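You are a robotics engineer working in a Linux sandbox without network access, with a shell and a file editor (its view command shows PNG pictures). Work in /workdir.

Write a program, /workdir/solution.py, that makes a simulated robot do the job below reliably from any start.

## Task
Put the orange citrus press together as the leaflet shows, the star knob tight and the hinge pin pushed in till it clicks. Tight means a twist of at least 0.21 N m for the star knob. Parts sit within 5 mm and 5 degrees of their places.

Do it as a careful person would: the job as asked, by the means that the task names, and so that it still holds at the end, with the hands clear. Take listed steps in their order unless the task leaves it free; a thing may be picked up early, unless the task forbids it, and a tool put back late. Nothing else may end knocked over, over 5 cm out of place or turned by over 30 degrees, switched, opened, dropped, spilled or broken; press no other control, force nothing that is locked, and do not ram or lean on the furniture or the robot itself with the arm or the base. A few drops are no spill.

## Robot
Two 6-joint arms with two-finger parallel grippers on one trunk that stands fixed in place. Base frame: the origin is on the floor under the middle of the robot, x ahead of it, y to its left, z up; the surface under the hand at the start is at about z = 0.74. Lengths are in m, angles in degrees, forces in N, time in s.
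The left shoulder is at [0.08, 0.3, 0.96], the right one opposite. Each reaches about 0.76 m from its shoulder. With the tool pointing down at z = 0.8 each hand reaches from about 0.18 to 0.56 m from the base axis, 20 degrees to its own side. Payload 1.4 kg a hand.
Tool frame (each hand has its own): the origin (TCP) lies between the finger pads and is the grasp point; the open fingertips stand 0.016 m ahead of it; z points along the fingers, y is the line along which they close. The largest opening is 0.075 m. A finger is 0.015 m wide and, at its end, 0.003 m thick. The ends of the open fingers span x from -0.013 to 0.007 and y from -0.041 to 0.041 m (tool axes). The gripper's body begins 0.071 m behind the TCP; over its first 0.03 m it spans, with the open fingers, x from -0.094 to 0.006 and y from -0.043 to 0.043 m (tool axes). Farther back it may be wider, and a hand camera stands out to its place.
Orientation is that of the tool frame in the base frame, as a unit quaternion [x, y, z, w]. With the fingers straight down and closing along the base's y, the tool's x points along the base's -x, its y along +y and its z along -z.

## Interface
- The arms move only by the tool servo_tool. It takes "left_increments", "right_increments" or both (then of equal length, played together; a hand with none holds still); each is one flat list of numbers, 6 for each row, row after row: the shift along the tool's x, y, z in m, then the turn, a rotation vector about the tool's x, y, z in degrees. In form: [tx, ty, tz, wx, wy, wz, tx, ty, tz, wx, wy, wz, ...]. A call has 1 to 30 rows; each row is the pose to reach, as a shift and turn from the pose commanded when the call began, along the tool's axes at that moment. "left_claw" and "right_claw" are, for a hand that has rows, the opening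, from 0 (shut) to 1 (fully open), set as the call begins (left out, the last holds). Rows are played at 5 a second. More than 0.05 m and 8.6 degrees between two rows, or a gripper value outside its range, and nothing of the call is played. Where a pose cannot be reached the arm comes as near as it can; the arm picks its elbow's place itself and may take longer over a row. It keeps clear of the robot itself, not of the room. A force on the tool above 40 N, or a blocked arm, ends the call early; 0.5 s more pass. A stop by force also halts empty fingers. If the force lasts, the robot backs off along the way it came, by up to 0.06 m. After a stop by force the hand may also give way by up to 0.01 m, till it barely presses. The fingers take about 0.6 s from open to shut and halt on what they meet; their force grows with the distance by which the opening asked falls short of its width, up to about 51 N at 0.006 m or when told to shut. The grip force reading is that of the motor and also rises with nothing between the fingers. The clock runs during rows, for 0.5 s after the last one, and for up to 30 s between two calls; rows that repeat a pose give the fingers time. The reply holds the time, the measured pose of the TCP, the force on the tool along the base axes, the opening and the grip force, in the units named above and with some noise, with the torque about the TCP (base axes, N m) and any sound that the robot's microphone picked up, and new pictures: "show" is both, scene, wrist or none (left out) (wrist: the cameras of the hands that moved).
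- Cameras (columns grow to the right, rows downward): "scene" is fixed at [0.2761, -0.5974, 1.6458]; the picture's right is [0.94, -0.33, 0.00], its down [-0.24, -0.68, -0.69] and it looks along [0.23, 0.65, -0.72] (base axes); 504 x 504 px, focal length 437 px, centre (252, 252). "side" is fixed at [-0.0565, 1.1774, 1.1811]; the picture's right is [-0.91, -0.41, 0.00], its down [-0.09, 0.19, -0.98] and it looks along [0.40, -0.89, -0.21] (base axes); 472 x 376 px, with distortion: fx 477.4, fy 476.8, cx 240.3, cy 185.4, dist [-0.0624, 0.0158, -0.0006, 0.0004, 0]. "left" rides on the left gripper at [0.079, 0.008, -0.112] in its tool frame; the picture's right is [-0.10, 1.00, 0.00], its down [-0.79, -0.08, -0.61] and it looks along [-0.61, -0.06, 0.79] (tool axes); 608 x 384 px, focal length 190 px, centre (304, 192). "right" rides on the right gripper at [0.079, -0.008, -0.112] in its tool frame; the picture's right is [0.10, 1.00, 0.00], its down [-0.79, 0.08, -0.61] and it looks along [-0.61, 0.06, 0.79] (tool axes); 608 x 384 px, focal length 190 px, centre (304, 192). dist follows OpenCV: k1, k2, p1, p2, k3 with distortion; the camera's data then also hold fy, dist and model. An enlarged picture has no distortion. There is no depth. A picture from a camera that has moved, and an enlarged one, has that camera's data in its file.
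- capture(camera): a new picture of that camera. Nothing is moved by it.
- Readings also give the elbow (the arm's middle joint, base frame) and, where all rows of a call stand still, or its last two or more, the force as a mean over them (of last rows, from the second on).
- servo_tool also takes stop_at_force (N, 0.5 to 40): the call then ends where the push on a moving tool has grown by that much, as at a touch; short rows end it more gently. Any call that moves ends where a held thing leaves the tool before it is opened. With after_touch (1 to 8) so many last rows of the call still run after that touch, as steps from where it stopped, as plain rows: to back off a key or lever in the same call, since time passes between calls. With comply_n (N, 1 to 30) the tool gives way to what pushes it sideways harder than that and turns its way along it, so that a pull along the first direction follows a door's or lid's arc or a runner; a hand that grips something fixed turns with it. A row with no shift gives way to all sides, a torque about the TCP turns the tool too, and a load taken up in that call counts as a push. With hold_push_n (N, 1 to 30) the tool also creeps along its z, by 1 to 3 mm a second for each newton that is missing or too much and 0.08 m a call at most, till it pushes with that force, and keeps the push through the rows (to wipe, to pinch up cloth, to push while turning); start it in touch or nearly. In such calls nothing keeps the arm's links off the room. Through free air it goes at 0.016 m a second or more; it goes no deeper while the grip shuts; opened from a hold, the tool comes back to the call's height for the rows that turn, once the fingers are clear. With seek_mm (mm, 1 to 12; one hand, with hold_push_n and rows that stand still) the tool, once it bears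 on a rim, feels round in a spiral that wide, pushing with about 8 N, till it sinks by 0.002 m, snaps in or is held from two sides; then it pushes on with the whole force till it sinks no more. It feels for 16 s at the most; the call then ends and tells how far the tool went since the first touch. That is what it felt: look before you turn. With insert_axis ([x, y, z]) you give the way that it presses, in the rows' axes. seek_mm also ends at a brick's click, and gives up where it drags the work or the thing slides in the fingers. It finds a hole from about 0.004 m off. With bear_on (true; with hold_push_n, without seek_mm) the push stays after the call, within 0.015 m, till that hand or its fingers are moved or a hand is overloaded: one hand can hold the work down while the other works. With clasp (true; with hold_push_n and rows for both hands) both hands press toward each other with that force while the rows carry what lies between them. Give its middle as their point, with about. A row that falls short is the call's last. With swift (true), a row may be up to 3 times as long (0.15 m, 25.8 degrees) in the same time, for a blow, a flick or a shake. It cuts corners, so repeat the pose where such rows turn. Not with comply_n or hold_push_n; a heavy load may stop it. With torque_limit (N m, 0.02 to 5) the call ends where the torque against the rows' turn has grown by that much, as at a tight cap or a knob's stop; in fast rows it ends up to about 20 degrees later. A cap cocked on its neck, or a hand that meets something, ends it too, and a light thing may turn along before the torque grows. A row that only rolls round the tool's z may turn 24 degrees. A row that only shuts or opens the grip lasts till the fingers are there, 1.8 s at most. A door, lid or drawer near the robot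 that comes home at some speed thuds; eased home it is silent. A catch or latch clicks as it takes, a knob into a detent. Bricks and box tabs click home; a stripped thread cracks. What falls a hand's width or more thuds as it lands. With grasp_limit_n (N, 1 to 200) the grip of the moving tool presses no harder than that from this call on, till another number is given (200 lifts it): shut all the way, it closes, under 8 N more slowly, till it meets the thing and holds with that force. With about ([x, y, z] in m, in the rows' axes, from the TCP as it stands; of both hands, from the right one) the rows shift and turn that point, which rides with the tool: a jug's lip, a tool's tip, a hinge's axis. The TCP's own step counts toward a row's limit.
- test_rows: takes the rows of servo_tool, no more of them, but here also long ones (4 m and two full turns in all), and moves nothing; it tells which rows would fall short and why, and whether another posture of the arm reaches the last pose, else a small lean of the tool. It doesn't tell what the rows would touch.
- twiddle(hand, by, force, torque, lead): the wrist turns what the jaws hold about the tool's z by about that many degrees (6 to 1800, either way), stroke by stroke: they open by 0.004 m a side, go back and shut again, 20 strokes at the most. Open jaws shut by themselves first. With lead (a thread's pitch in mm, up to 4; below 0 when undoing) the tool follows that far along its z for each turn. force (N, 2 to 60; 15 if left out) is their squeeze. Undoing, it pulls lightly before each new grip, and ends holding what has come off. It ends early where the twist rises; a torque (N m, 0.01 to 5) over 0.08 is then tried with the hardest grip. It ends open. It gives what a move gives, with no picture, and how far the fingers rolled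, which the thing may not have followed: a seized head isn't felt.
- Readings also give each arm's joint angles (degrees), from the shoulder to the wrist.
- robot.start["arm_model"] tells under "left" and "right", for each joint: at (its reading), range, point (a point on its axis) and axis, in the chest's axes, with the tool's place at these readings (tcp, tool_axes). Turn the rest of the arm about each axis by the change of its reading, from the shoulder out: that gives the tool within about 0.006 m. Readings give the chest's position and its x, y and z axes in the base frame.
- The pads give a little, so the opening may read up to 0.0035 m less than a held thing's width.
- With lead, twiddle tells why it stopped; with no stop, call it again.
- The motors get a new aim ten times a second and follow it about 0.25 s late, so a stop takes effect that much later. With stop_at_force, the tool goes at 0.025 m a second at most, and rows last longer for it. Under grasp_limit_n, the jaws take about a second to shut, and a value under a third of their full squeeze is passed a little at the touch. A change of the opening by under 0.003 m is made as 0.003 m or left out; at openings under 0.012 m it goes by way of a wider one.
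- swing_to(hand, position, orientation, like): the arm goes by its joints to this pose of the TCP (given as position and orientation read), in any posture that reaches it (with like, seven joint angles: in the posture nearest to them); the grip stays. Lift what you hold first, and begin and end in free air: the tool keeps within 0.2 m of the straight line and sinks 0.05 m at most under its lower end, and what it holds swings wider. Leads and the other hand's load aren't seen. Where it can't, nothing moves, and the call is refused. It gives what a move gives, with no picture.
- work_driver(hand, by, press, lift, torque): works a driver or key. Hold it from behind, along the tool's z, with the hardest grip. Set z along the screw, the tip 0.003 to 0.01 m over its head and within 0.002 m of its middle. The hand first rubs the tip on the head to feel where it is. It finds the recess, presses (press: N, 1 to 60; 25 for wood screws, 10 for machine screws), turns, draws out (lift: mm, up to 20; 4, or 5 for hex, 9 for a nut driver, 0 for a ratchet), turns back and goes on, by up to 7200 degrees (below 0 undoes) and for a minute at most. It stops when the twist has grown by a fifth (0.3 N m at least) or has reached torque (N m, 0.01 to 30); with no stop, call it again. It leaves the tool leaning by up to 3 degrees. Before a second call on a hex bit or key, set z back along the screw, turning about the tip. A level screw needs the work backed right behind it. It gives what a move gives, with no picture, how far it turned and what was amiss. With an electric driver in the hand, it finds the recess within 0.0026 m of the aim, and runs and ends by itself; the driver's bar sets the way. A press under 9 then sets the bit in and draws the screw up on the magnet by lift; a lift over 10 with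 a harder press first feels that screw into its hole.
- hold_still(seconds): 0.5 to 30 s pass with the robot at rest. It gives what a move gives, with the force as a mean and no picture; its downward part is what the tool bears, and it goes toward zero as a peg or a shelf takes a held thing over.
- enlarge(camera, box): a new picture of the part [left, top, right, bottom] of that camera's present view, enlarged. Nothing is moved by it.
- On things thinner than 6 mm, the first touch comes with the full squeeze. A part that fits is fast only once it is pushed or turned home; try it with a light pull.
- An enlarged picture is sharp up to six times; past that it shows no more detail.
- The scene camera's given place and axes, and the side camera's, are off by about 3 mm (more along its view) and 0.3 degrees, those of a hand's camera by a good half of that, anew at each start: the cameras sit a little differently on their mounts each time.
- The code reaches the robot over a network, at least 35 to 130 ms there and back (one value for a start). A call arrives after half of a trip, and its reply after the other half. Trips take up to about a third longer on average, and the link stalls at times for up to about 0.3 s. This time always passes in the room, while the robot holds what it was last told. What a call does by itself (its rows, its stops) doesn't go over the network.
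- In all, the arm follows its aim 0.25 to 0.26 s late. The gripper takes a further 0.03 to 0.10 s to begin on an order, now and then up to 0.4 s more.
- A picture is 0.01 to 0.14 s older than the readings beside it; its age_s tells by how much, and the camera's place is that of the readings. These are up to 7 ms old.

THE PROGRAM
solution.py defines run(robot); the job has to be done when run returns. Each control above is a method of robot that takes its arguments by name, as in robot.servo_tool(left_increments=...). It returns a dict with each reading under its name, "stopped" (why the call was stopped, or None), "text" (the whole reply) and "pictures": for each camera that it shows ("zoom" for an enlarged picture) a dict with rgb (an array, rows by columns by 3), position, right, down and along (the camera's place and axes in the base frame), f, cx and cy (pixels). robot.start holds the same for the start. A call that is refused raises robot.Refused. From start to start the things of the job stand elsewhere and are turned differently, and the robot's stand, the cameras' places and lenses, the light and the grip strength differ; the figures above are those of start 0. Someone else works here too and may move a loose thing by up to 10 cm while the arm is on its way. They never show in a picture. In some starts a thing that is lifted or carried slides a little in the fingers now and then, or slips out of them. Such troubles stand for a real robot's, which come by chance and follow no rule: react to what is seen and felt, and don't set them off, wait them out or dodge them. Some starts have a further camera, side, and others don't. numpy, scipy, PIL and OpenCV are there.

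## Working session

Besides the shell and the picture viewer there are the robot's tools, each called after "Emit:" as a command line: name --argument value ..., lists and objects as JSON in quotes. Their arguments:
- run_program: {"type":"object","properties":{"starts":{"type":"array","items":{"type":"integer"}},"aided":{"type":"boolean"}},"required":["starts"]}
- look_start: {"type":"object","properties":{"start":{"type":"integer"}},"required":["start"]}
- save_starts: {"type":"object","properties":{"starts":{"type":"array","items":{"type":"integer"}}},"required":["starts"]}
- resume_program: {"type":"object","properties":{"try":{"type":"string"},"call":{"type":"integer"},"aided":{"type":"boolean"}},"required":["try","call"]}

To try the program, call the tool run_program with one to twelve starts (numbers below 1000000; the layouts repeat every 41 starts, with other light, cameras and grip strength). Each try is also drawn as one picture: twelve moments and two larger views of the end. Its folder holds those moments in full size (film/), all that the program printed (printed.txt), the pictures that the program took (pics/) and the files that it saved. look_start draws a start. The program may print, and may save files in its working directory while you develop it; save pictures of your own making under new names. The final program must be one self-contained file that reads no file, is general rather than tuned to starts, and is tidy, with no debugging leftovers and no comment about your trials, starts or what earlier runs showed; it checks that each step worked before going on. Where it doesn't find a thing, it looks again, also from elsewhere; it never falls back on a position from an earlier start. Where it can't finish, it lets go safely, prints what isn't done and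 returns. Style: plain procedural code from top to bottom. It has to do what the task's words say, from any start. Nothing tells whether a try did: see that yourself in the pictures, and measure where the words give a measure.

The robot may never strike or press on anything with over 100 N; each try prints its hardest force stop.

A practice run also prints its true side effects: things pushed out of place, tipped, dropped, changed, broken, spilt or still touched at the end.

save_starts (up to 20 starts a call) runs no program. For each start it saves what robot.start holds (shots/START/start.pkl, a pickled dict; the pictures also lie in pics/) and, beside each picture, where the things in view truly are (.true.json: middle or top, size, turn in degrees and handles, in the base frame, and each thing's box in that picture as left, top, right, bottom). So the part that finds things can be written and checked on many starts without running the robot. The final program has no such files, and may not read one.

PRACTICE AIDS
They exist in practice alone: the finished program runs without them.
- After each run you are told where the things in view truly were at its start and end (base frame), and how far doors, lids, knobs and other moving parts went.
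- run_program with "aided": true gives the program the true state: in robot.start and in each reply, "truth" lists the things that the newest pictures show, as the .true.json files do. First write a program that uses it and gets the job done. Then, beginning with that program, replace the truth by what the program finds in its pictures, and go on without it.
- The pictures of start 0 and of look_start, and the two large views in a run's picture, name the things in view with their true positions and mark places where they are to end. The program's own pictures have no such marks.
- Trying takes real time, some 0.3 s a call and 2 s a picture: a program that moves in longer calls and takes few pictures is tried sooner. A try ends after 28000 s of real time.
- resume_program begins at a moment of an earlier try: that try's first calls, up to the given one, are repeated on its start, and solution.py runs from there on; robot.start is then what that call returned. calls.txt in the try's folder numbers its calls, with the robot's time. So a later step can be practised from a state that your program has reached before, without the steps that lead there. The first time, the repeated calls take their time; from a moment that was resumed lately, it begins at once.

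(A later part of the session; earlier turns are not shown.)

```bash
cd /workdir && ls && ls src && wc -l src/*.py && cat src/z_tap.py
```

```text
an1.py
an2.py
an3.py
bias.py
brief.sh
dev.py
dev_models.py
dr.sh
ed.py
err.pkl
fake.py
fitpar.py
lay.py
lay2.py
lg.sh
mk.sh
mkres.py
mont.py
par.json
par_new.json
pics
rect.py
rep.py
runs
sheet.py
shots
solution.py
src
start0
tlb.py
tmap.py
tp.py
tplan.py
truth.pkl
tsearch.py
tsearch2.py
tsearch3.py
var.py
a_base.py
b_mesh.py
c_fit.py
c_match.py
d_parts.py
e_world.py
exp1.py
exp2.py
exp3.py
exp4.py
exp5.py
f_look.py
g_search.py
h_plan.py
i_move.py
j_steps.py
x_motion0.py
y_debug.py
y_state.py
z_aided.py
z_knob.py
z_pin.py
z_pin2.py
z_stand.py
z_tap.py
   130 src/a_base.py
    88 src/b_mesh.py
   189 src/c_fit.py
   102 src/c_match.py
   153 src/d_parts.py
   168 src/e_world.py
    28 src/exp1.py
    17 src/exp2.py
    55 src/exp3.py
    48 src/exp4.py
    37 src/exp5.py
   140 src/f_look.py
   153 src/g_search.py
   386 src/h_plan.py
   128 src/i_move.py
   700 src/j_steps.py
    41 src/x_motion0.py
    80 src/y_debug.py
     9 src/y_state.py
    23 src/z_aided.py
    28 src/z_knob.py
    29 src/z_pin.py
    14 src/z_pin2.py
     8 src/z_stand.py
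    22 src/z_tap.py
  2776 total

def _run(robot):
    begin(robot)
    hand, name = 'left', 'pin'
    look_at_fit('left', 'pin')
    turned = min(SYMMETRY['pin'], key=lambda S: gap(place_of('pin') @ S, where('pin'))[1])
    def rel():
        t = DBG['truth']; h, p = np.array(t['fork head']['centre']), np.array(t['hinge pin']['centre'])
        return 'true out %.1f head %s' % (1000 * (h - p)[1] - 7, 1000 * h)
    for start, outs in [(29, (12, 12, 16, 16)), (29, (6, 12, 16, 16)), (30, (0, 16, 16, 16)), (29, (9, 9, 16, 16))] * 3:
        relax(hand)
        glide(hand, tool_for(name, turned, start / 1000), 0.15)
        look_at_fit(hand, name)
        settle(hand, tool_for(name, turned, start / 1000), 0.001, 2)
        look_at_fit(hand, name)
        before = rel(); seat = world['value']['pin']
        r = servo(hand, [reading_for(hand, tool_for(name, turned, o / 1000)) for o in outs])
        F = np.array(r[hand + '_wrist_force'])
        relax(hand)
        doubt(hand, FLEX)
        look_at_fit(hand, name)
        log('PIN', start, outs, before[:14], '->', rel(), 'seen %.1f %.1f %.1f' % tuple(np.array(off_place(name)) * (1000, 1000, 1)), 'pivot %.1f' % gap(seat, world['value']['pin'])[1], F, r.get('heard'), r['stopped'])
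```

Emit:
resume_program --try "022_start10" --call 453 --aided true

```text
start 10: the program ran to its end; ended at 741 s after 103 calls; force stops 0; side effects: press pin is still touched; picture: runs/023_start10/film.png
truly, at the start (base frame, m): citrus press stand middle [0.472, 0.248, 0.85], turned -175.0 degrees; ring arm middle [0.43, -0.015, 0.767], turned -85.0 degrees; juice funnel middle [0.598, -0.204, 0.774], turned -66.0 degrees; reamer cone middle [0.409, -0.183, 0.769], turned -71.0 degrees; fork head middle [0.329, 0.038, 0.767], turned -85.0 degrees; press lever middle [0.545, -0.02, 0.786], turned -85.0 degrees; star knob middle [0.31, -0.174, 0.76], turned -104.0 degrees; hinge pin middle [0.332, -0.05, 0.759], turned -85.0 degrees; dried pineapple packet middle [0.35, 0.355, 0.753], turned -82.0 degrees; parts board middle [0.451, -0.084, 0.744], turned -85.0 degrees; candied ginger tin middle [0.46, 0.358, 0.753], turned -105.0 degrees; filler cap middle [0.33, 0.44, 0.749], turned -90.0 degrees; vent cap middle [0.47, -0.325, 0.75], turned -90.0 degrees; chard marker middle [0.415, 0.475, 0.775], turned -90.0 degrees; berry bar middle [0.565, 0.35, 0.75], turned -96.0 degrees; kale marker middle [0.465, 0.475, 0.775], turned -90.0 degrees
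truly, at the end (base frame, m): citrus press stand middle [0.35, 0.202, 0.85], turned 0.0 degrees; ring arm middle [0.35, 0.203, 0.87], turned 0.0 degrees; juice funnel middle [0.377, 0.203, 0.857], turned -6.0 degrees; reamer cone middle [0.377, 0.203, 0.887], turned -105.0 degrees; fork head middle [0.304, 0.203, 0.93], turned 0.0 degrees; press lever middle [0.411, 0.202, 0.906], turned 0.0 degrees; star knob middle [0.292, 0.203, 0.959], turned -76.0 degrees; hinge pin middle [0.322, 0.177, 0.933], turned 0.0 degrees; dried pineapple packet middle [0.35, 0.355, 0.753], turned -82.0 degrees; candied ginger tin middle [0.46, 0.358, 0.753], turned -105.0 degrees; parts board middle [0.451, -0.084, 0.744], turned -85.0 degrees; filler cap middle [0.33, 0.44, 0.749], turned -90.0 degrees; berry bar middle [0.565, 0.35, 0.75], turned -96.0 degrees; chard marker middle [0.415, 0.475, 0.775], turned -90.0 degrees; kale marker middle [0.465, 0.475, 0.775], turned -90.0 degrees; level float middle [0.325, 0.515, 0.781], turned -90.0 degrees
```

```bash
cd /workdir && ls runs | tail -3 && ls runs/023_start10 && grep PIN runs/023_start10/log.txt
```

```text
021_start8
022_start10
023_start10
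calls.txt
film
film.png
fits.pkl
log.txt
pics
printed.txt
solution.py
v454.jpg
v457.jpg
v460.jpg
v463.jpg
v466.jpg
v468.jpg
v471.jpg
v474.jpg
v477.jpg
v480.jpg
v483.jpg
v486.jpg
v489.jpg
v492.jpg
v495.jpg
v498.jpg
v501.jpg
v503.jpg
v506.jpg
v509.jpg
v511.jpg
v514.jpg
v517.jpg
v519.jpg
v522.jpg
v525.jpg
v528.jpg
v531.jpg
v534.jpg
v536.jpg
v539.jpg
v542.jpg
v545.jpg
v548.jpg
v551.jpg
v553.jpg
v556.jpg
PIN 29 (12, 12, 16, 16) true out 28.0  -> true out 25.0 head [304. 203. 930.] seen 23.6 1.4 2.3 pivot 0.9 [0.2 0.9 0.4] None None
PIN 29 (6, 12, 16, 16) true out 29.0  -> true out 23.0 head [304. 203. 930.] seen 21.9 0.1 1.6 pivot 0.1 [-0.7 -3.   0.7] None None
PIN 30 (0, 16, 16, 16) true out 32.0  -> true out 20.0 head [304. 203. 930.] seen 19.0 1.9 1.8 pivot 1.1 [ 3.   2.1 -1.9] None None
PIN 29 (9, 9, 16, 16) true out 33.0  -> true out 25.0 head [304. 203. 930.] seen 23.9 1.5 1.0 pivot 1.2 [-1.9  1.7 -1.1] None None
PIN 29 (12, 12, 16, 16) true out 32.0  -> true out 24.0 head [304. 203. 930.] seen 23.4 0.2 1.8 pivot 0.3 [ 1.3  0.8 -0.9] None None
PIN 29 (6, 12, 16, 16) true out 29.0  -> true out 24.0 head [304. 203. 930.] seen 23.2 0.3 1.6 pivot 0.5 [ 2.2  2.4 -1.5] None None
PIN 30 (0, 16, 16, 16) true out 31.0  -> true out 18.0 head [304. 203. 930.] seen 17.0 1.4 1.5 pivot 1.6 [ 2.1  0.4 -3.7] None None
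PIN 29 (9, 9, 16, 16) true out 30.0  -> true out 23.0 head [304. 203. 930.] seen 21.9 0.4 1.4 pivot 0.4 [-2.3  0.3 -0.3] None None
PIN 29 (12, 12, 16, 16) true out 31.0  -> true out 23.0 head [304. 203. 930.] seen 22.4 0.5 1.1 pivot 0.2 [-0.1  2.2 -1.6] None None
PIN 29 (6, 12, 16, 16) true out 29.0  -> true out 23.0 head [304. 203. 930.] seen 22.3 1.4 0.1 pivot 0.6 [-0.5  1.8 -1.2] None None
PIN 30 (0, 16, 16, 16) true out 32.0  -> true out 17.0 head [304. 203. 930.] seen 16.0 0.4 1.3 pivot 0.4 [ 2.1  3.8 -3.1] None None
PIN 29 (9, 9, 16, 16) true out 30.0  -> true out 19.0 head [304. 203. 930.] seen 18.0 1.1 0.7 pivot 0.5 [ 0.6  3.5 -1.5] None None
```

```bash
cd /workdir && cat src/a_base.py src/i_move.py
```

```text
import numpy as np
import cv2
from scipy.spatial import cKDTree
from scipy.spatial.transform import Rotation


# ---------------------------------------------------------------- poses

UP = np.array([0.0, 0.0, 1.0])


def rot(axis, degrees):
    """Rotation matrix about 'x', 'y', 'z' or a vector."""
    if isinstance(axis, str):
        axis = np.eye(3)['xyz'.index(axis)]
    return cv2.Rodrigues(unit(axis) * np.radians(degrees))[0]


def unit(v):
    v = np.asarray(v, float)
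    return v / np.maximum(np.linalg.norm(v, axis=-1, keepdims=True), 1e-12)


def pose(R=None, p=(0, 0, 0)):
    T = np.eye(4)
    if R is not None:
        T[:3, :3] = R
    T[:3, 3] = p
    return T


def shift(x=0.0, y=0.0, z=0.0):
    return pose(None, (x, y, z))


def turn(axis, degrees):
    return pose(rot(axis, degrees))


def inv(T):
    return pose(T[:3, :3].T, -T[:3, :3].T @ T[:3, 3])


def apply(T, points):
    return np.asarray(points, float) @ T[:3, :3].T + T[:3, 3]


def carried(poses, points):
    """Points as each of many poses carries them."""
    return points @ poses[:, :3, :3].transpose(0, 2, 1) + poses[:, None, :3, 3]


def moved(poses, by):
    poses = np.array(poses)
    poses[..., :3, 3] += by
    return poses


def rotvec(R):
    """Rotation vector in degrees."""
    return Rotation.from_matrix(R[:3, :3]).as_rotvec(degrees=True)


def from_rotvec(w):
    return cv2.Rodrigues(np.radians(np.asarray(w, float)))[0]


def gap(A, B):
    """Distance (m) and angle (degrees) between two poses."""
    return np.linalg.norm(A[:3, 3] - B[:3, 3]), np.linalg.norm(rotvec(A[:3, :3].T @ B[:3, :3]))


def blend(A, B, s):
    R = A[:3, :3] @ from_rotvec(s * rotvec(A[:3, :3].T @ B[:3, :3]))
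    return pose(R, A[:3, 3] + s * (B[:3, 3] - A[:3, 3]))


def yaw_of(T):
    return np.degrees(np.arctan2(T[1, 0], T[0, 0]))


def tilt_of(T):
    return np.degrees(np.arccos(np.clip(T[2, 2], -1, 1)))


def wrap(degrees, period=360.0):
    return (degrees + period / 2) % period - period / 2


# ---------------------------------------------------------------- the arms

SHOULDER = {'left': np.array([0.06, 0.3, 0.96]), 'right': np.array([0.06, -0.3, 0.96])}
UPPER_ARM, FOREARM, WRIST_LINK, SHOULDER_OUT, ELBOW_BEND = 0.264, 0.2522, 0.074, 0.02, 13.75
WRIST_TO_TCP = np.array([0.044, 0.0, 0.1665])
JOINT_LOW = np.array([-148.0, -88, 14, -88, -88, -118])
JOINT_HIGH = np.array([148.0, 118, 175, 88, 88, 118])


def arm_pose(hand, q):
    """Tool pose for joints (azimuth, shoulder, elbow, pitch, side swing, roll)."""
    a2, a3, pitch = np.radians([q[1], q[1] + q[2] - ELBOW_BEND, q[1] + q[2] + q[3]])
    r = SHOULDER_OUT + UPPER_ARM * np.sin(a2) + FOREARM * np.sin(a3) + WRIST_LINK * np.sin(pitch)
    h = UPPER_ARM * np.cos(a2) + FOREARM * np.cos(a3) + WRIST_LINK * np.cos(pitch)
    R = rot('z', q[0]) @ rot('y', np.degrees(pitch)) @ rot('x', q[4]) @ rot('z', q[5])
    return pose(R, SHOULDER[hand] + rot('z', q[0]) @ [r, 0, h] + R @ WRIST_TO_TCP)


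def arm_joints(hand, T):
    """Joints for one or many tool poses, and the room (degrees) to the nearest limit."""
    R, p = T[..., :3, :3], T[..., :3, 3]
    w = p - R @ WRIST_TO_TCP - SHOULDER[hand]
    az = np.arctan2(w[..., 1], w[..., 0])
    c, s = np.cos(az)[..., None], np.sin(az)[..., None]
    row0, row1 = c * R[..., 0, :] + s * R[..., 1, :], c * R[..., 1, :] - s * R[..., 0, :]
    swing = -np.arcsin(np.clip(row1[..., 2], -1, 1))
    pitch = np.arctan2(row0[..., 2], R[..., 2, 2]) % (2 * np.pi)
    roll = np.arctan2(row1[..., 0], row1[..., 1])
    r = np.hypot(w[..., 0], w[..., 1]) - SHOULDER_OUT - WRIST_LINK * np.sin(pitch)
    h = w[..., 2] - WRIST_LINK * np.cos(pitch)
    cos_bend = (r * r + h * h - UPPER_ARM ** 2 - FOREARM ** 2) / (2 * UPPER_ARM * FOREARM)
    bend = np.arccos(np.clip(cos_bend, -1, 1))
    a2 = np.arctan2(r, h) - np.arctan2(FOREARM * np.sin(bend), UPPER_ARM + FOREARM * np.cos(bend))
    a3 = bend + np.radians(ELBOW_BEND)
    q = np.degrees(np.stack([az, a2, a3, pitch - a2 - a3, swing, roll], -1))
    return q, joint_room(q) - 100 * np.maximum(cos_bend - 1, 0)


def joint_room(q):
    """Degrees to the nearest joint limit; a nearly straight elbow counts as one."""
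    return np.minimum(np.minimum(q - JOINT_LOW, JOINT_HIGH - q).min(-1), 0.5 * (q[..., 2] - JOINT_LOW[2]) - 5)


# ---------------------------------------------------------------- moving

PARKED = {'left': np.array([125.0, -10, 110, 75, 0, 0]), 'right': np.array([-125.0, -10, 110, 75, 0, 0])}


def servo(hand, readings, width=None, onward=False, **options):
    """One call: the hand goes through these readings, counted from where it reads now.

    With onward they count from where it was last sent instead, so that a push or a load is not made up for."""
    steps = inv(world['aim' if onward else 'reading'][hand]) @ np.array(readings)
    options[hand + '_increments'] = [float(v) for D in steps for v in (*D[:3, 3], *rotvec(D))]
    if width is not None:
        options[hand + '_claw'] = float(np.clip(width / 0.075, 0, 1))
    reply = note(world['robot'].servo_tool(**options))
    world['aim'][hand] = world['reading'][hand] if reply['stopped'] else readings[-1]
    world['heard'] += any(sound in reply.get('heard', '') for sound in ('click', 'snap'))
    return reply


def follow(hand, path, pace=1.0, width=None, onward=False, **options):
    """Goes through a list of true poses, easing in and out. At pace 1 a row is 35 mm or 7 degrees at most.

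    Tells whether it got to the end without a stop."""
    path = [world['aim' if onward else 'reading'][hand]] + [reading_for(hand, T) for T in path]
    along = np.cumsum([0] + [max(np.array(gap(A, B)) / (0.035, 7)) / pace + 1e-9 for A, B in zip(path, path[1:])])
    count = int(np.ceil(along[-1] + min(2, along[-1])))
    marks = np.cumsum(np.minimum(1, np.minimum(np.arange(1, count + 1), np.arange(count, 0, -1)) / 2.5))
    marks = np.interp(marks / marks[-1] * along[-1], along, np.arange(len(path)))
    rows = [blend(path[k], path[k + 1], s - k) for s in marks for k in [min(int(s), len(path) - 2)]]
    for k, some in enumerate(np.array_split(rows, int(max(len(rows) / 30.01, along[-1] * pace / 25)) + 1)):
        if servo(hand, some, width, onward or k > 0, **options)['stopped']:
            return False
    return True


def glide(hand, T, pace=0.4, width=None, **options):
    return follow(hand, [blend(where(hand), T, s) for s in (0.25, 0.5, 0.75, 1)], pace, width, **options)


def settle(hand, T, within=0.0008, times=4):
    """Corrects the hand's pose, since the soft joints come to rest a little off."""
    for _ in range(times):
        distance, angle = gap(where(hand), T)
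        if distance < within and angle < 800 * within:
            break
        glide(hand, blend(where(hand), T, 1 if distance > 0.003 else 0.75), 0.3)


def relax(hand):
    """Sends the hand to where it is, so that it stops pushing."""
    follow(hand, [where(hand)], 0.2, onward=True)


def grip(hand, width, force=200):
    for _ in range(2):
        servo(hand, [world['aim'][hand]] * 3, width, onward=True, grasp_limit_n=force)
        if width == 0 or abs(opening(hand) - width) < 0.004:
            break
    return opening(hand)


def load_of(hand):
    name = held_by(hand)
    return None if name is None else apply(world['value'][name], MESH[name]['shell'])


def find_path(hand, goal, width):
    """Tool poses to the goal, straight in the joints or by way of higher postures, that keep clear of everything."""
    tree, load = obstacles(), load_of(hand)
    start, end = arm_joints(hand, np.array([where(hand), goal]))[0]
    at_ends = gaps(hand, np.array([where(hand), goal]), width, tree, load, passing=True) - 0.002
    dice = np.random.default_rng(0)
    ways = [[start, end]]
    for size in np.repeat(np.geomspace(4, 45, 12), 30):
        vias = []
        for s in ([dice.uniform(0, 1)], [dice.uniform(0, 0.25), dice.uniform(0.75, 1)])[dice.integers(2)]:
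            q = start + s * (end - start) + size * dice.normal(size=6) * (0.4, 0.3, 0.3, 0.5, 0.3, 0.3)
            q += size * dice.uniform(0, 1) * np.array([0, -1, 0, 1, 0, 0])
            vias.append(np.clip(q, JOINT_LOW + (4, 40, 20, 4, 4, 4), JOINT_HIGH - (4, 4, 25, 4, 4, 4)))
        ways.append([start, *vias, end])
    best, best_lack = None, np.inf
    for way in ways:
        q = np.vstack([np.linspace(a, b, int(np.abs((b - a) * (1, 1, 1, 0.6, 0.6, 0.5)).max() / 2) + 2)[1:]
                       for a, b in zip(way, way[1:])])
        tools = np.array([arm_pose(hand, x) for x in q])
        went = np.cumsum(np.linalg.norm(np.diff(tools[:, :3, 3], axis=0, prepend=where(hand)[None, :3, 3]), axis=1))
        wanted = np.minimum(0.02, np.minimum(at_ends[0] + 0.15 * went, at_ends[1] + 0.15 * (went[-1] - went)))
        for some in (slice(None, None, 5), slice(None)):
            lack = (wanted[some] - gaps(hand, tools[some], width, tree, load, passing=True)).max()
            if lack >= best_lack:
                break
        else:
            best, best_lack = tools, lack
            if lack <= 0:
                break
    return best if best_lack < 0.008 else None


def travel(hand, goal, width=None):
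    """Brings the hand to a pose through free air."""
    path = find_path(hand, goal, max(opening(hand), width or 0))
    if path is None:
        raise Trouble('there is no clear way for the ' + hand + ' arm')
    if not follow(hand, path, 0.8 if held_by(hand) else 1.0, width):
        raise Trouble('the ' + hand + ' arm was stopped on its way')


def rise(hand, by):
    """Goes up by that much, or as far as the arm reaches."""
    poses = moved([where(hand)] * 9, np.linspace(0, by, 9)[:, None] * UP)
    spare = room(hand, poses)
    glide(hand, poses[np.cumprod(spare > min(spare[0], 1.0) - 1).sum() - 1])


def is_parked(hand):
    return abs(world['joints'][hand][0] - PARKED[hand][0]) < 10


def park(hand):
    """Swings an idle arm out of the other's way and out of the scene camera's view."""
    if not is_parked(hand):
        travel(hand, arm_pose(hand, PARKED[hand]))


def other(hand):
    return HANDS[1 - HANDS.index(hand)]
```

```bash
cd /workdir && sed -n 1,360p src/j_steps.py
```

```text
# ---------------------------------------------------------------- finding everything

SEARCH_ORDER = ('board', 'stand', 'ring', 'lever', 'head', 'funnel', 'cone', 'pin', 'knob')


def missing():
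    return [name for name in SEARCH_ORDER if name not in world['value']]


def look_for_missing(camera, views, fallen=False):
    plan = plan_view(views, AREA)
    for name in missing():
        if not find(camera, plan, name, RESTS[name], 0.3) and fallen and name in FALLEN:
            find(camera, plan, name, FALLEN[name], 0.45)


def look_below(hand):
    """Looks for the smaller missing parts round the point at which a hand's camera is aimed."""
    eye = where(hand + ' camera')
    sight = unit(where(hand)[:3, 3] - 0.06 * UP - eye[:3, 3])
    names = [name for name in missing() if name not in ('board', 'stand')]
    if names and sight[2] < -0.4:
        middle = (eye[:3, 3] + sight * (BOARD_TOP - eye[2, 3]) / sight[2])[:2]
        plan = plan_view([whole_view(hand)], np.array([middle - 0.12, middle + 0.12]))
        for name in names:
            find(hand, plan, name, RESTS[name] + FALLEN.get(name, []), 0.45)


def survey(wanted):
    """Finds what is not known: from the scene camera with the arms out of the way, then from the hands' cameras."""
    for hand in HANDS:
        park(hand)
    wide = photograph('scene', [(x, y, z) for x in AREA[:, 0] for y in AREA[:, 1] for z in (TABLE, 0.8)], 0)
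    if not known('board'):
        find('scene', plan_view([wide], AREA), 'board', RESTS['board'], 0.3)
    near = photograph('scene', corners('board'), 0.07) if known('board') else None
    look_for_missing('scene', [view for view in (wide, near) if view], fallen=True)
    for hand, azimuth in (('left', -35), ('right', 35), ('left', 0), ('right', 0)):
        if set(missing()) & {'board', 'stand', wanted} and not held_by(hand):
            travel(hand, arm_pose(hand, np.array([azimuth, 5, 75, 75, 0, 0])))
            look_for_missing(hand, [whole_view(hand)], fallen=True)
            park(hand)
    for name in ('board', 'stand', wanted):
        if not known(name):
            raise Trouble('the ' + TITLE[name] + ' is nowhere to be seen')
    reach = max(corners(name)[:, 0].max() for name in ['board', 'stand'] + loose_parts()) + 0.03
    world['far'] = max(reach, world['far'] if world['tried'] else 0)


# ---------------------------------------------------------------- taking and putting down

SLIDE = spread((0.003, 0.001, 0.003), (2, 7, 2))


def lying(name, T):
    """How surely a part that was put down at T lies there."""
    if name == 'stand':
        return in_axes_of(T, spread((0.005, 0.005, 0.0004), (0.12, 0.12, 3)))
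    return in_axes_of(T, spread((0.004, 0.004, 0.002), (3, 3, 6)))


def lose(name):
    forget(name)
    raise Trouble('the ' + TITLE[name] + ' is not where it was')


def look_at(hand, name, slack):
    """Measures a part from where the hand is, or from farther out if the slab is in the way."""
    if gap(where(hand), lookout(hand, name, where(hand)))[0] > 0.01:
        glide(hand, lookout(hand, name, where(hand)))
    if not measure(photograph(hand, corners(name), 0.015), name, slack):
        lose(name)


def measure_held(view, name):
    """Measures how a part sits in the fingers. Tells whether it is there, or at least hidden from view."""
    slide = in_axes_of(world['value'][name], SLIDE)
    doubt(name, slide / 50)
    return measure(view, name, slide) or measure(view, name, 6 * slide) or not in_sight(view, name)


def check_held(hand, view, name):
    if opening(hand) < 0.0005 or not measure_held(view, name):
        raise Trouble('the ' + TITLE[name] + ' is not in the fingers as it was')


def find_in_hand(hand, name):
    """Measures a held part that may have swung round between the fingers."""
    seat, best = world['value'][name], None
    view = whole_view(hand)
    for angle in (0, -20, 20, -40, 40, -60, 60, -80, 80):
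        guess = turn('y', angle) @ seat
        believe(name, guess, 2 * in_axes_of(guess, SLIDE), hand)
        found = dict(best_fit(view, name), guess=guess)
        if convincing(found) and (best is None or found['evidence'] > best['evidence'] + 2):
            best = found
    guess = best['guess'] if best else seat
    believe(name, guess, 2 * in_axes_of(guess, SLIDE), hand)
    if best:
        learn(name, best)
    return bool(best)


def approach(hand, name, grasp):
    """Brings the open hand to where it waits before a grasp, looking at the part from close by on the way."""
    def waiting():
        tool = where(name) @ grasp['T']
        tools = np.array([tool, tool @ stand_off(name)])
        if gaps(hand, tools, open_for(grasp), obstacles(name)).min() < -0.0035 or room(hand, tools).min() < -1.5:
            raise Trouble('the ' + TITLE[name] + ' lies otherwise than it seemed')
        return tools[1]

    park(other(hand))
    travel(hand, lookout(hand, name, waiting()), open_for(grasp))
    for _ in range(3):
        look_at(hand, name, lying(name, where(name)))
        if np.less(gap(where(hand), lookout(hand, name, waiting())), (0.004, 3)).all():
            break
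        glide(hand, lookout(hand, name, waiting()))
    if gap(where(hand), waiting())[0] > 0.006:
        glide(hand, waiting())


def take(hand, name, grasp):
    """Shuts the fingers on a part."""
    world['tried'].append((name, hand, grasp['T']))
    approach(hand, name, grasp)
    tool = where(name) @ grasp['T']
    near = tool @ blend(np.eye(4), stand_off(name), 0.1)
    if not glide(hand, near, 0.35, stop_at_force=16) or gap(where(hand), near)[0] > 0.009:
        glide(hand, tool @ stand_off(name))
        lose(name)
    settle(hand, tool, 0.001, 3)
    # The jaws centre the part and square it up; along the fingers it stays as it was met.
    off = offset_of(grasp['T'], inv(where(name)) @ where(hand)) * (1, 0, 1, 0, 1, 0)
    if not max(grasp['width'] / 2 - 0.001, 0.0005) < grip(hand, 0) < grasp['width'] + 0.005:
        grip(hand, open_for(grasp))
        glide(hand, tool @ stand_off(name))
        lose(name)
    seat = inv(nudge(grasp['T'], off))
    believe(name, seat, in_axes_of(seat, spread((0.0012, 0.0008, 0.0012), (1, 2, 1.5))), hand)


def let_go(hand):
    relax(hand)
    grip(hand, min(opening(hand) + 0.012, 0.075))


def put_down(hand, name, spot, release=None):
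    """Puts a part on the board at that spot. With release it is let go in that pose, from which it settles there."""
    release = spot if release is None else moved(release, (BOARD_TOP - apply(release, SURFACE[name])[:, 2].min()) * UP)
    turned = inv(release) @ handiest(hand, name, release, LIFT * UP)
    spot, release = spot @ turned, release @ turned
    travel(hand, moved(release, LIFT * UP) @ inv(world['value'][name]))
    measure_held(photograph(hand, corners(name), 0.02), name)
    settle(hand, moved(release, 0.012 * UP) @ inv(world['value'][name]), 0.002, 2)
    glide(hand, release @ inv(world['value'][name]), 0.15, stop_at_force=12)
    let_go(hand)
    believe(name, spot, lying(name, spot))
    glide(hand, where(hand) @ stand_off(name))
    look_at(hand, name, lying(name, spot))


def put_aside(hand, name):
    """Puts a part down wherever the hand can, as it holds it."""
    spots = free_spots(name, STEADY[name], 400)
    costs = holding_costs(hand, name, spots) + [tilt_of(T) / 30 for T in spots]
    if not np.isfinite(costs).any():
        raise Trouble('there is no room to put the ' + TITLE[name] + ' down')
    put_down(hand, name, spots[costs.argmin()])


def give_up_holding(hand):
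    """Lowers a part that sits in the fingers in an unknown way onto the board, and lets it go."""
    name = held_by(hand)
    spots = free_spots(name, [(0, 0)], 200)
    tools = np.array([pose(where(hand)[:3, :3], moved(spot, 0.1 * UP)[:3, 3]) for spot in spots]).reshape(-1, 4, 4)
    if len(tools):
        travel(hand, tools[room(hand, tools).argmax()])
    glide(hand, moved(where(hand), (BOARD_TOP + 0.02 - where(hand)[2, 3]) * UP), 0.2, stop_at_force=8)
    let_go(hand)
    forget(name)
    rise(hand, 0.1)


def drag_to(spot, keenness=0.8):
    """Sends the hand that holds the stand to this spot, and beyond it by a share of what the arm gives way.

    The stand is heavier than the arm may carry, so the table goes on bearing a part of it. Gives how far off it is."""
    aim, reading = world['aim']['left'], world['reading']['left']
    goal = reading_for('left', spot @ inv(world['value']['stand']))
    goal[:3, :3] = from_rotvec(keenness * rotvec(aim[:3, :3] @ reading[:3, :3].T)) @ goal[:3, :3]
    goal[:2, 3] += keenness * (aim - reading)[:2, 3]
    if keenness:
        borne = -world['reply']['left_wrist_force'][2]
        goal[2, 3] = aim[2, 3] + np.clip((12 - borne) / 3500, -0.004, 0.004)
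    rows = int(max(np.array(gap(aim, goal)) / (0.01, 5))) + 1
    servo('left', [blend(aim, goal, (k + 1) / rows) for k in range(rows)], onward=True)
    measure_held(photograph('left', corners('stand')), 'stand')
    log('     drag', 1000 * (inv(spot @ STAND_MIDDLE) @ where('stand') @ STAND_MIDDLE)[:3, 3], rotvec(inv(spot) @ where('stand')), 'grip', rotvec(inv(world['tried'][-1][2]) @ inv(world['value']['stand'])))
    return gap(upright(where('stand')) @ STAND_MIDDLE, spot @ STAND_MIDDLE)


def move_stand():
    """Slides the stand to where the left arm can work straight above it."""
    grasp, path = choose_stand_carry()
    swept = cKDTree(carried(path, MESH['stand base']['shell']).reshape(-1, 3))
    for name in loose_parts():
        if swept.query(corners(name))[0].min() < 0.012 and not over_board(corners(name), 0.01).all():
            return carry(name, keep_clear=swept)
    take('left', 'stand', grasp)
    world['drags'] += 1
    by = np.unwrap([yaw_of(where('stand'))] + [yaw_of(T) for T in path], period=360)
    path = stand_path(where('stand'), by[-1] - by[0])
    for k, spot in enumerate(path):
        within = (0.016, 9) if k + 1 < len(path) else (0.008, 5)
        if opening('left') < 0.012 or not any(np.less(drag_to(spot), within).all() for _ in range(4)):
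            break
    for _ in range(2):
        drag_to(upright(where('stand')), 0)
    spot = upright(where('stand'))
    grip('left', open_for(grasp))
    believe('stand', spot, lying('stand', spot))
    glide('left', spot @ grasp['T'] @ stand_off('stand'))
    look_at('left', 'stand', 2 * lying('stand', spot))


# ---------------------------------------------------------------- fitting

NEARBY = dict(ring=['stand'], funnel=['ring', 'stand'], cone=['ring', 'funnel'], head=['ring', 'stand'],
              knob=['head'], lever=['head'], pin=['head'])


def off_place(name):
    """How far a part is from its place: out along its way in, to the side, and the angle."""
    T = place_of(name)
    out = (where(name) - T)[:3, 3] @ way_out(name)
    angle = min(gap(where(name), T @ turned)[1] for turned in SYMMETRY[name])
    if name in ('funnel', 'cone', 'knob', 'pin'):
        axis = 0 if name == 'pin' else 2
        angle = np.degrees(np.arccos(min(where(name)[:3, axis] @ T[:3, axis], 1)))
    return out, np.linalg.norm((where(name) - T)[:3, 3] - out * way_out(name)), angle


def in_fit(name):
    """Whether a part has gone through the mouth of its fit."""
    if not (known(name) and known(MATE[name]) and known('stand')):
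        return False
    out, aside, angle = off_place(name)
    return -0.01 < out < MOUTH[name] - 0.004 and aside < 0.006 and angle < 12


def is_seated(name):
    """Whether a part sits in its place, or, if it is still to be fastened, on its way there."""
    if world['on'].get(name) != 'stand' or not known('stand'):
        return not known('stand') and world['on'].get(name) == 'stand'
    out, aside, angle = off_place(name)
    if name == 'knob':
        return out < LOOSE[name] + 0.007 and aside < 0.004 and angle < 8
    return in_fit(name) if name == 'pin' else np.hypot(out, aside) < 0.0042 and angle < 4.5


def look_in_press(hand, name, slack):
    """Measures a part of the press together with its neighbours."""
    view = photograph(hand, corners(name), 0.025)
    for part in NEARBY[name]:
        measure(view, part)
    return measure(view, name, slack)


def look_at_fit(hand, name):
    """Measures a held part and the parts of the press that it is to meet, in one picture."""
    near = apply(place_of(name), MESH[name]['shell'])
    near = near[np.linalg.norm(near - place_of(name)[:3, 3], axis=1) < 0.1]
    view = photograph(hand, np.vstack([near, moved(place_of(name), 0)[None, :3, 3], corners(name)]), 0.025)
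    check_held(hand, view, name)
    if not any([measure(view, part) for part in NEARBY[name]]) and any(in_sight(view, part) for part in NEARBY[name]):
        doubt('stand', lying('stand', where('stand')))
        if not any([measure(view, part) for part in NEARBY[name]]) and not in_fit(name):
            lose('stand')


def tool_for(name, turned, out):
    """The tool pose at which the held part is so far out from its place."""
    return moved(place_of(name) @ turned, out * way_out(name)) @ inv(world['value'][name])


def line_up(hand, name, turned, out):
    for _ in range(4):
        look_at_fit(hand, name)
        distance, angle = gap(where(hand), tool_for(name, turned, out))
        settle(hand, tool_for(name, turned, out))
        if distance < 0.002 and angle < 1:
            break


def wiggle_in(hand, name, turned, start, end, radius, calls=2):
    """Goes in slowly, swaying to all sides, so that a part that lands on an edge finds its way before it bears hard."""
    across = np.array([np.cross(way_out(name), where('stand')[:3, 0]), where('stand')[:3, 0]])
    across[1] *= 0.3 if name == 'lever' else 0.9
    rows = []
    for k in range(1, 30 * calls + 1):
        s = k / (30 * calls)
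        sway = radius * min(1, k / 7, 6 * (1 - s)) * np.array([np.sin(2 * np.pi * k / 7), np.cos(2 * np.pi * k / 9)]) @ across
        rows.append(reading_for(hand, moved(tool_for(name, turned, start + s * (end - start)), sway)))
    for k, some in enumerate(np.split(np.array(rows), calls)):
        if servo(hand, some, onward=k > 0, stop_at_force=16)['stopped']:
            break


def bring(hand, name, turned):
    """Brings a held part, turned in that way, to the mouth of its fit."""
    travel(hand, tool_for(name, turned, ENTRY[name] + 0.006))
    if ENTRY[name] - MOUTH[name] > 0.01:
        line_up(hand, name, turned, ENTRY[name])
    glide(hand, tool_for(name, turned, MOUTH[name] + 0.004), 0.2, stop_at_force=12)
    line_up(hand, name, turned, MOUTH[name] + 0.003)


def through_mouth(hand, name, turned, radius):
    """Puts a held part a little way into its fit, straight or swaying by that radius. Tells whether it went in."""
    if radius:
        wiggle_in(hand, name, turned, MOUTH[name] + 0.002, MOUTH[name] - 0.0075, radius)
    else:
        glide(hand, tool_for(name, turned, MOUTH[name] - 0.009), 0.08, stop_at_force=14)
    look_at_fit(hand, name)
    return in_fit(name)


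def lower(hand, name, turned):
    """Pushes a held part on through its fit, the pin only up to the lever's eye. Tells whether it got there."""
    end = LOOSE.get(name, 0)
    for _ in range(3 if name == 'ring' else 1):
        glide(hand, tool_for(name, turned, end - (0.005 if end else 0.001)), 0.12, stop_at_force=14)
        look_at_fit(hand, name)
        if off_place(name)[0] < end + 0.004:
            return True
    return False


def slide_in(hand, name, turned):
    """Brings a held part through the mouth of its fit into its place.

    The ring arm is never drawn back up the column, since it would jam there and lift the stand."""
    for radius in (0.0018 * (name in ('funnel', 'lever')), 0.0025, 0.003, 0.002):
        if through_mouth(hand, name, turned, radius) and (lower(hand, name, turned) or name == 'ring'):
            return
        relax(hand)
        glide(hand, moved(where(hand), (MOUTH[name] + 0.004 - off_place(name)[0]) * way_out(name)), 0.2)
        line_up(hand, name, turned, MOUTH[name] + 0.003)
    raise Trouble('the ' + TITLE[name] + ' does not go in')


def leave(hand, name):
    """Lets go of a part in the press and looks at how it sits."""
    let_go(hand)
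    turned = min(SYMMETRY[name], key=lambda turned: gap(place_of(name) @ turned, where(name))[1])
    out = off_place(name)[0] * (name in LOOSE or off_place(name)[0] > 0.005)
```

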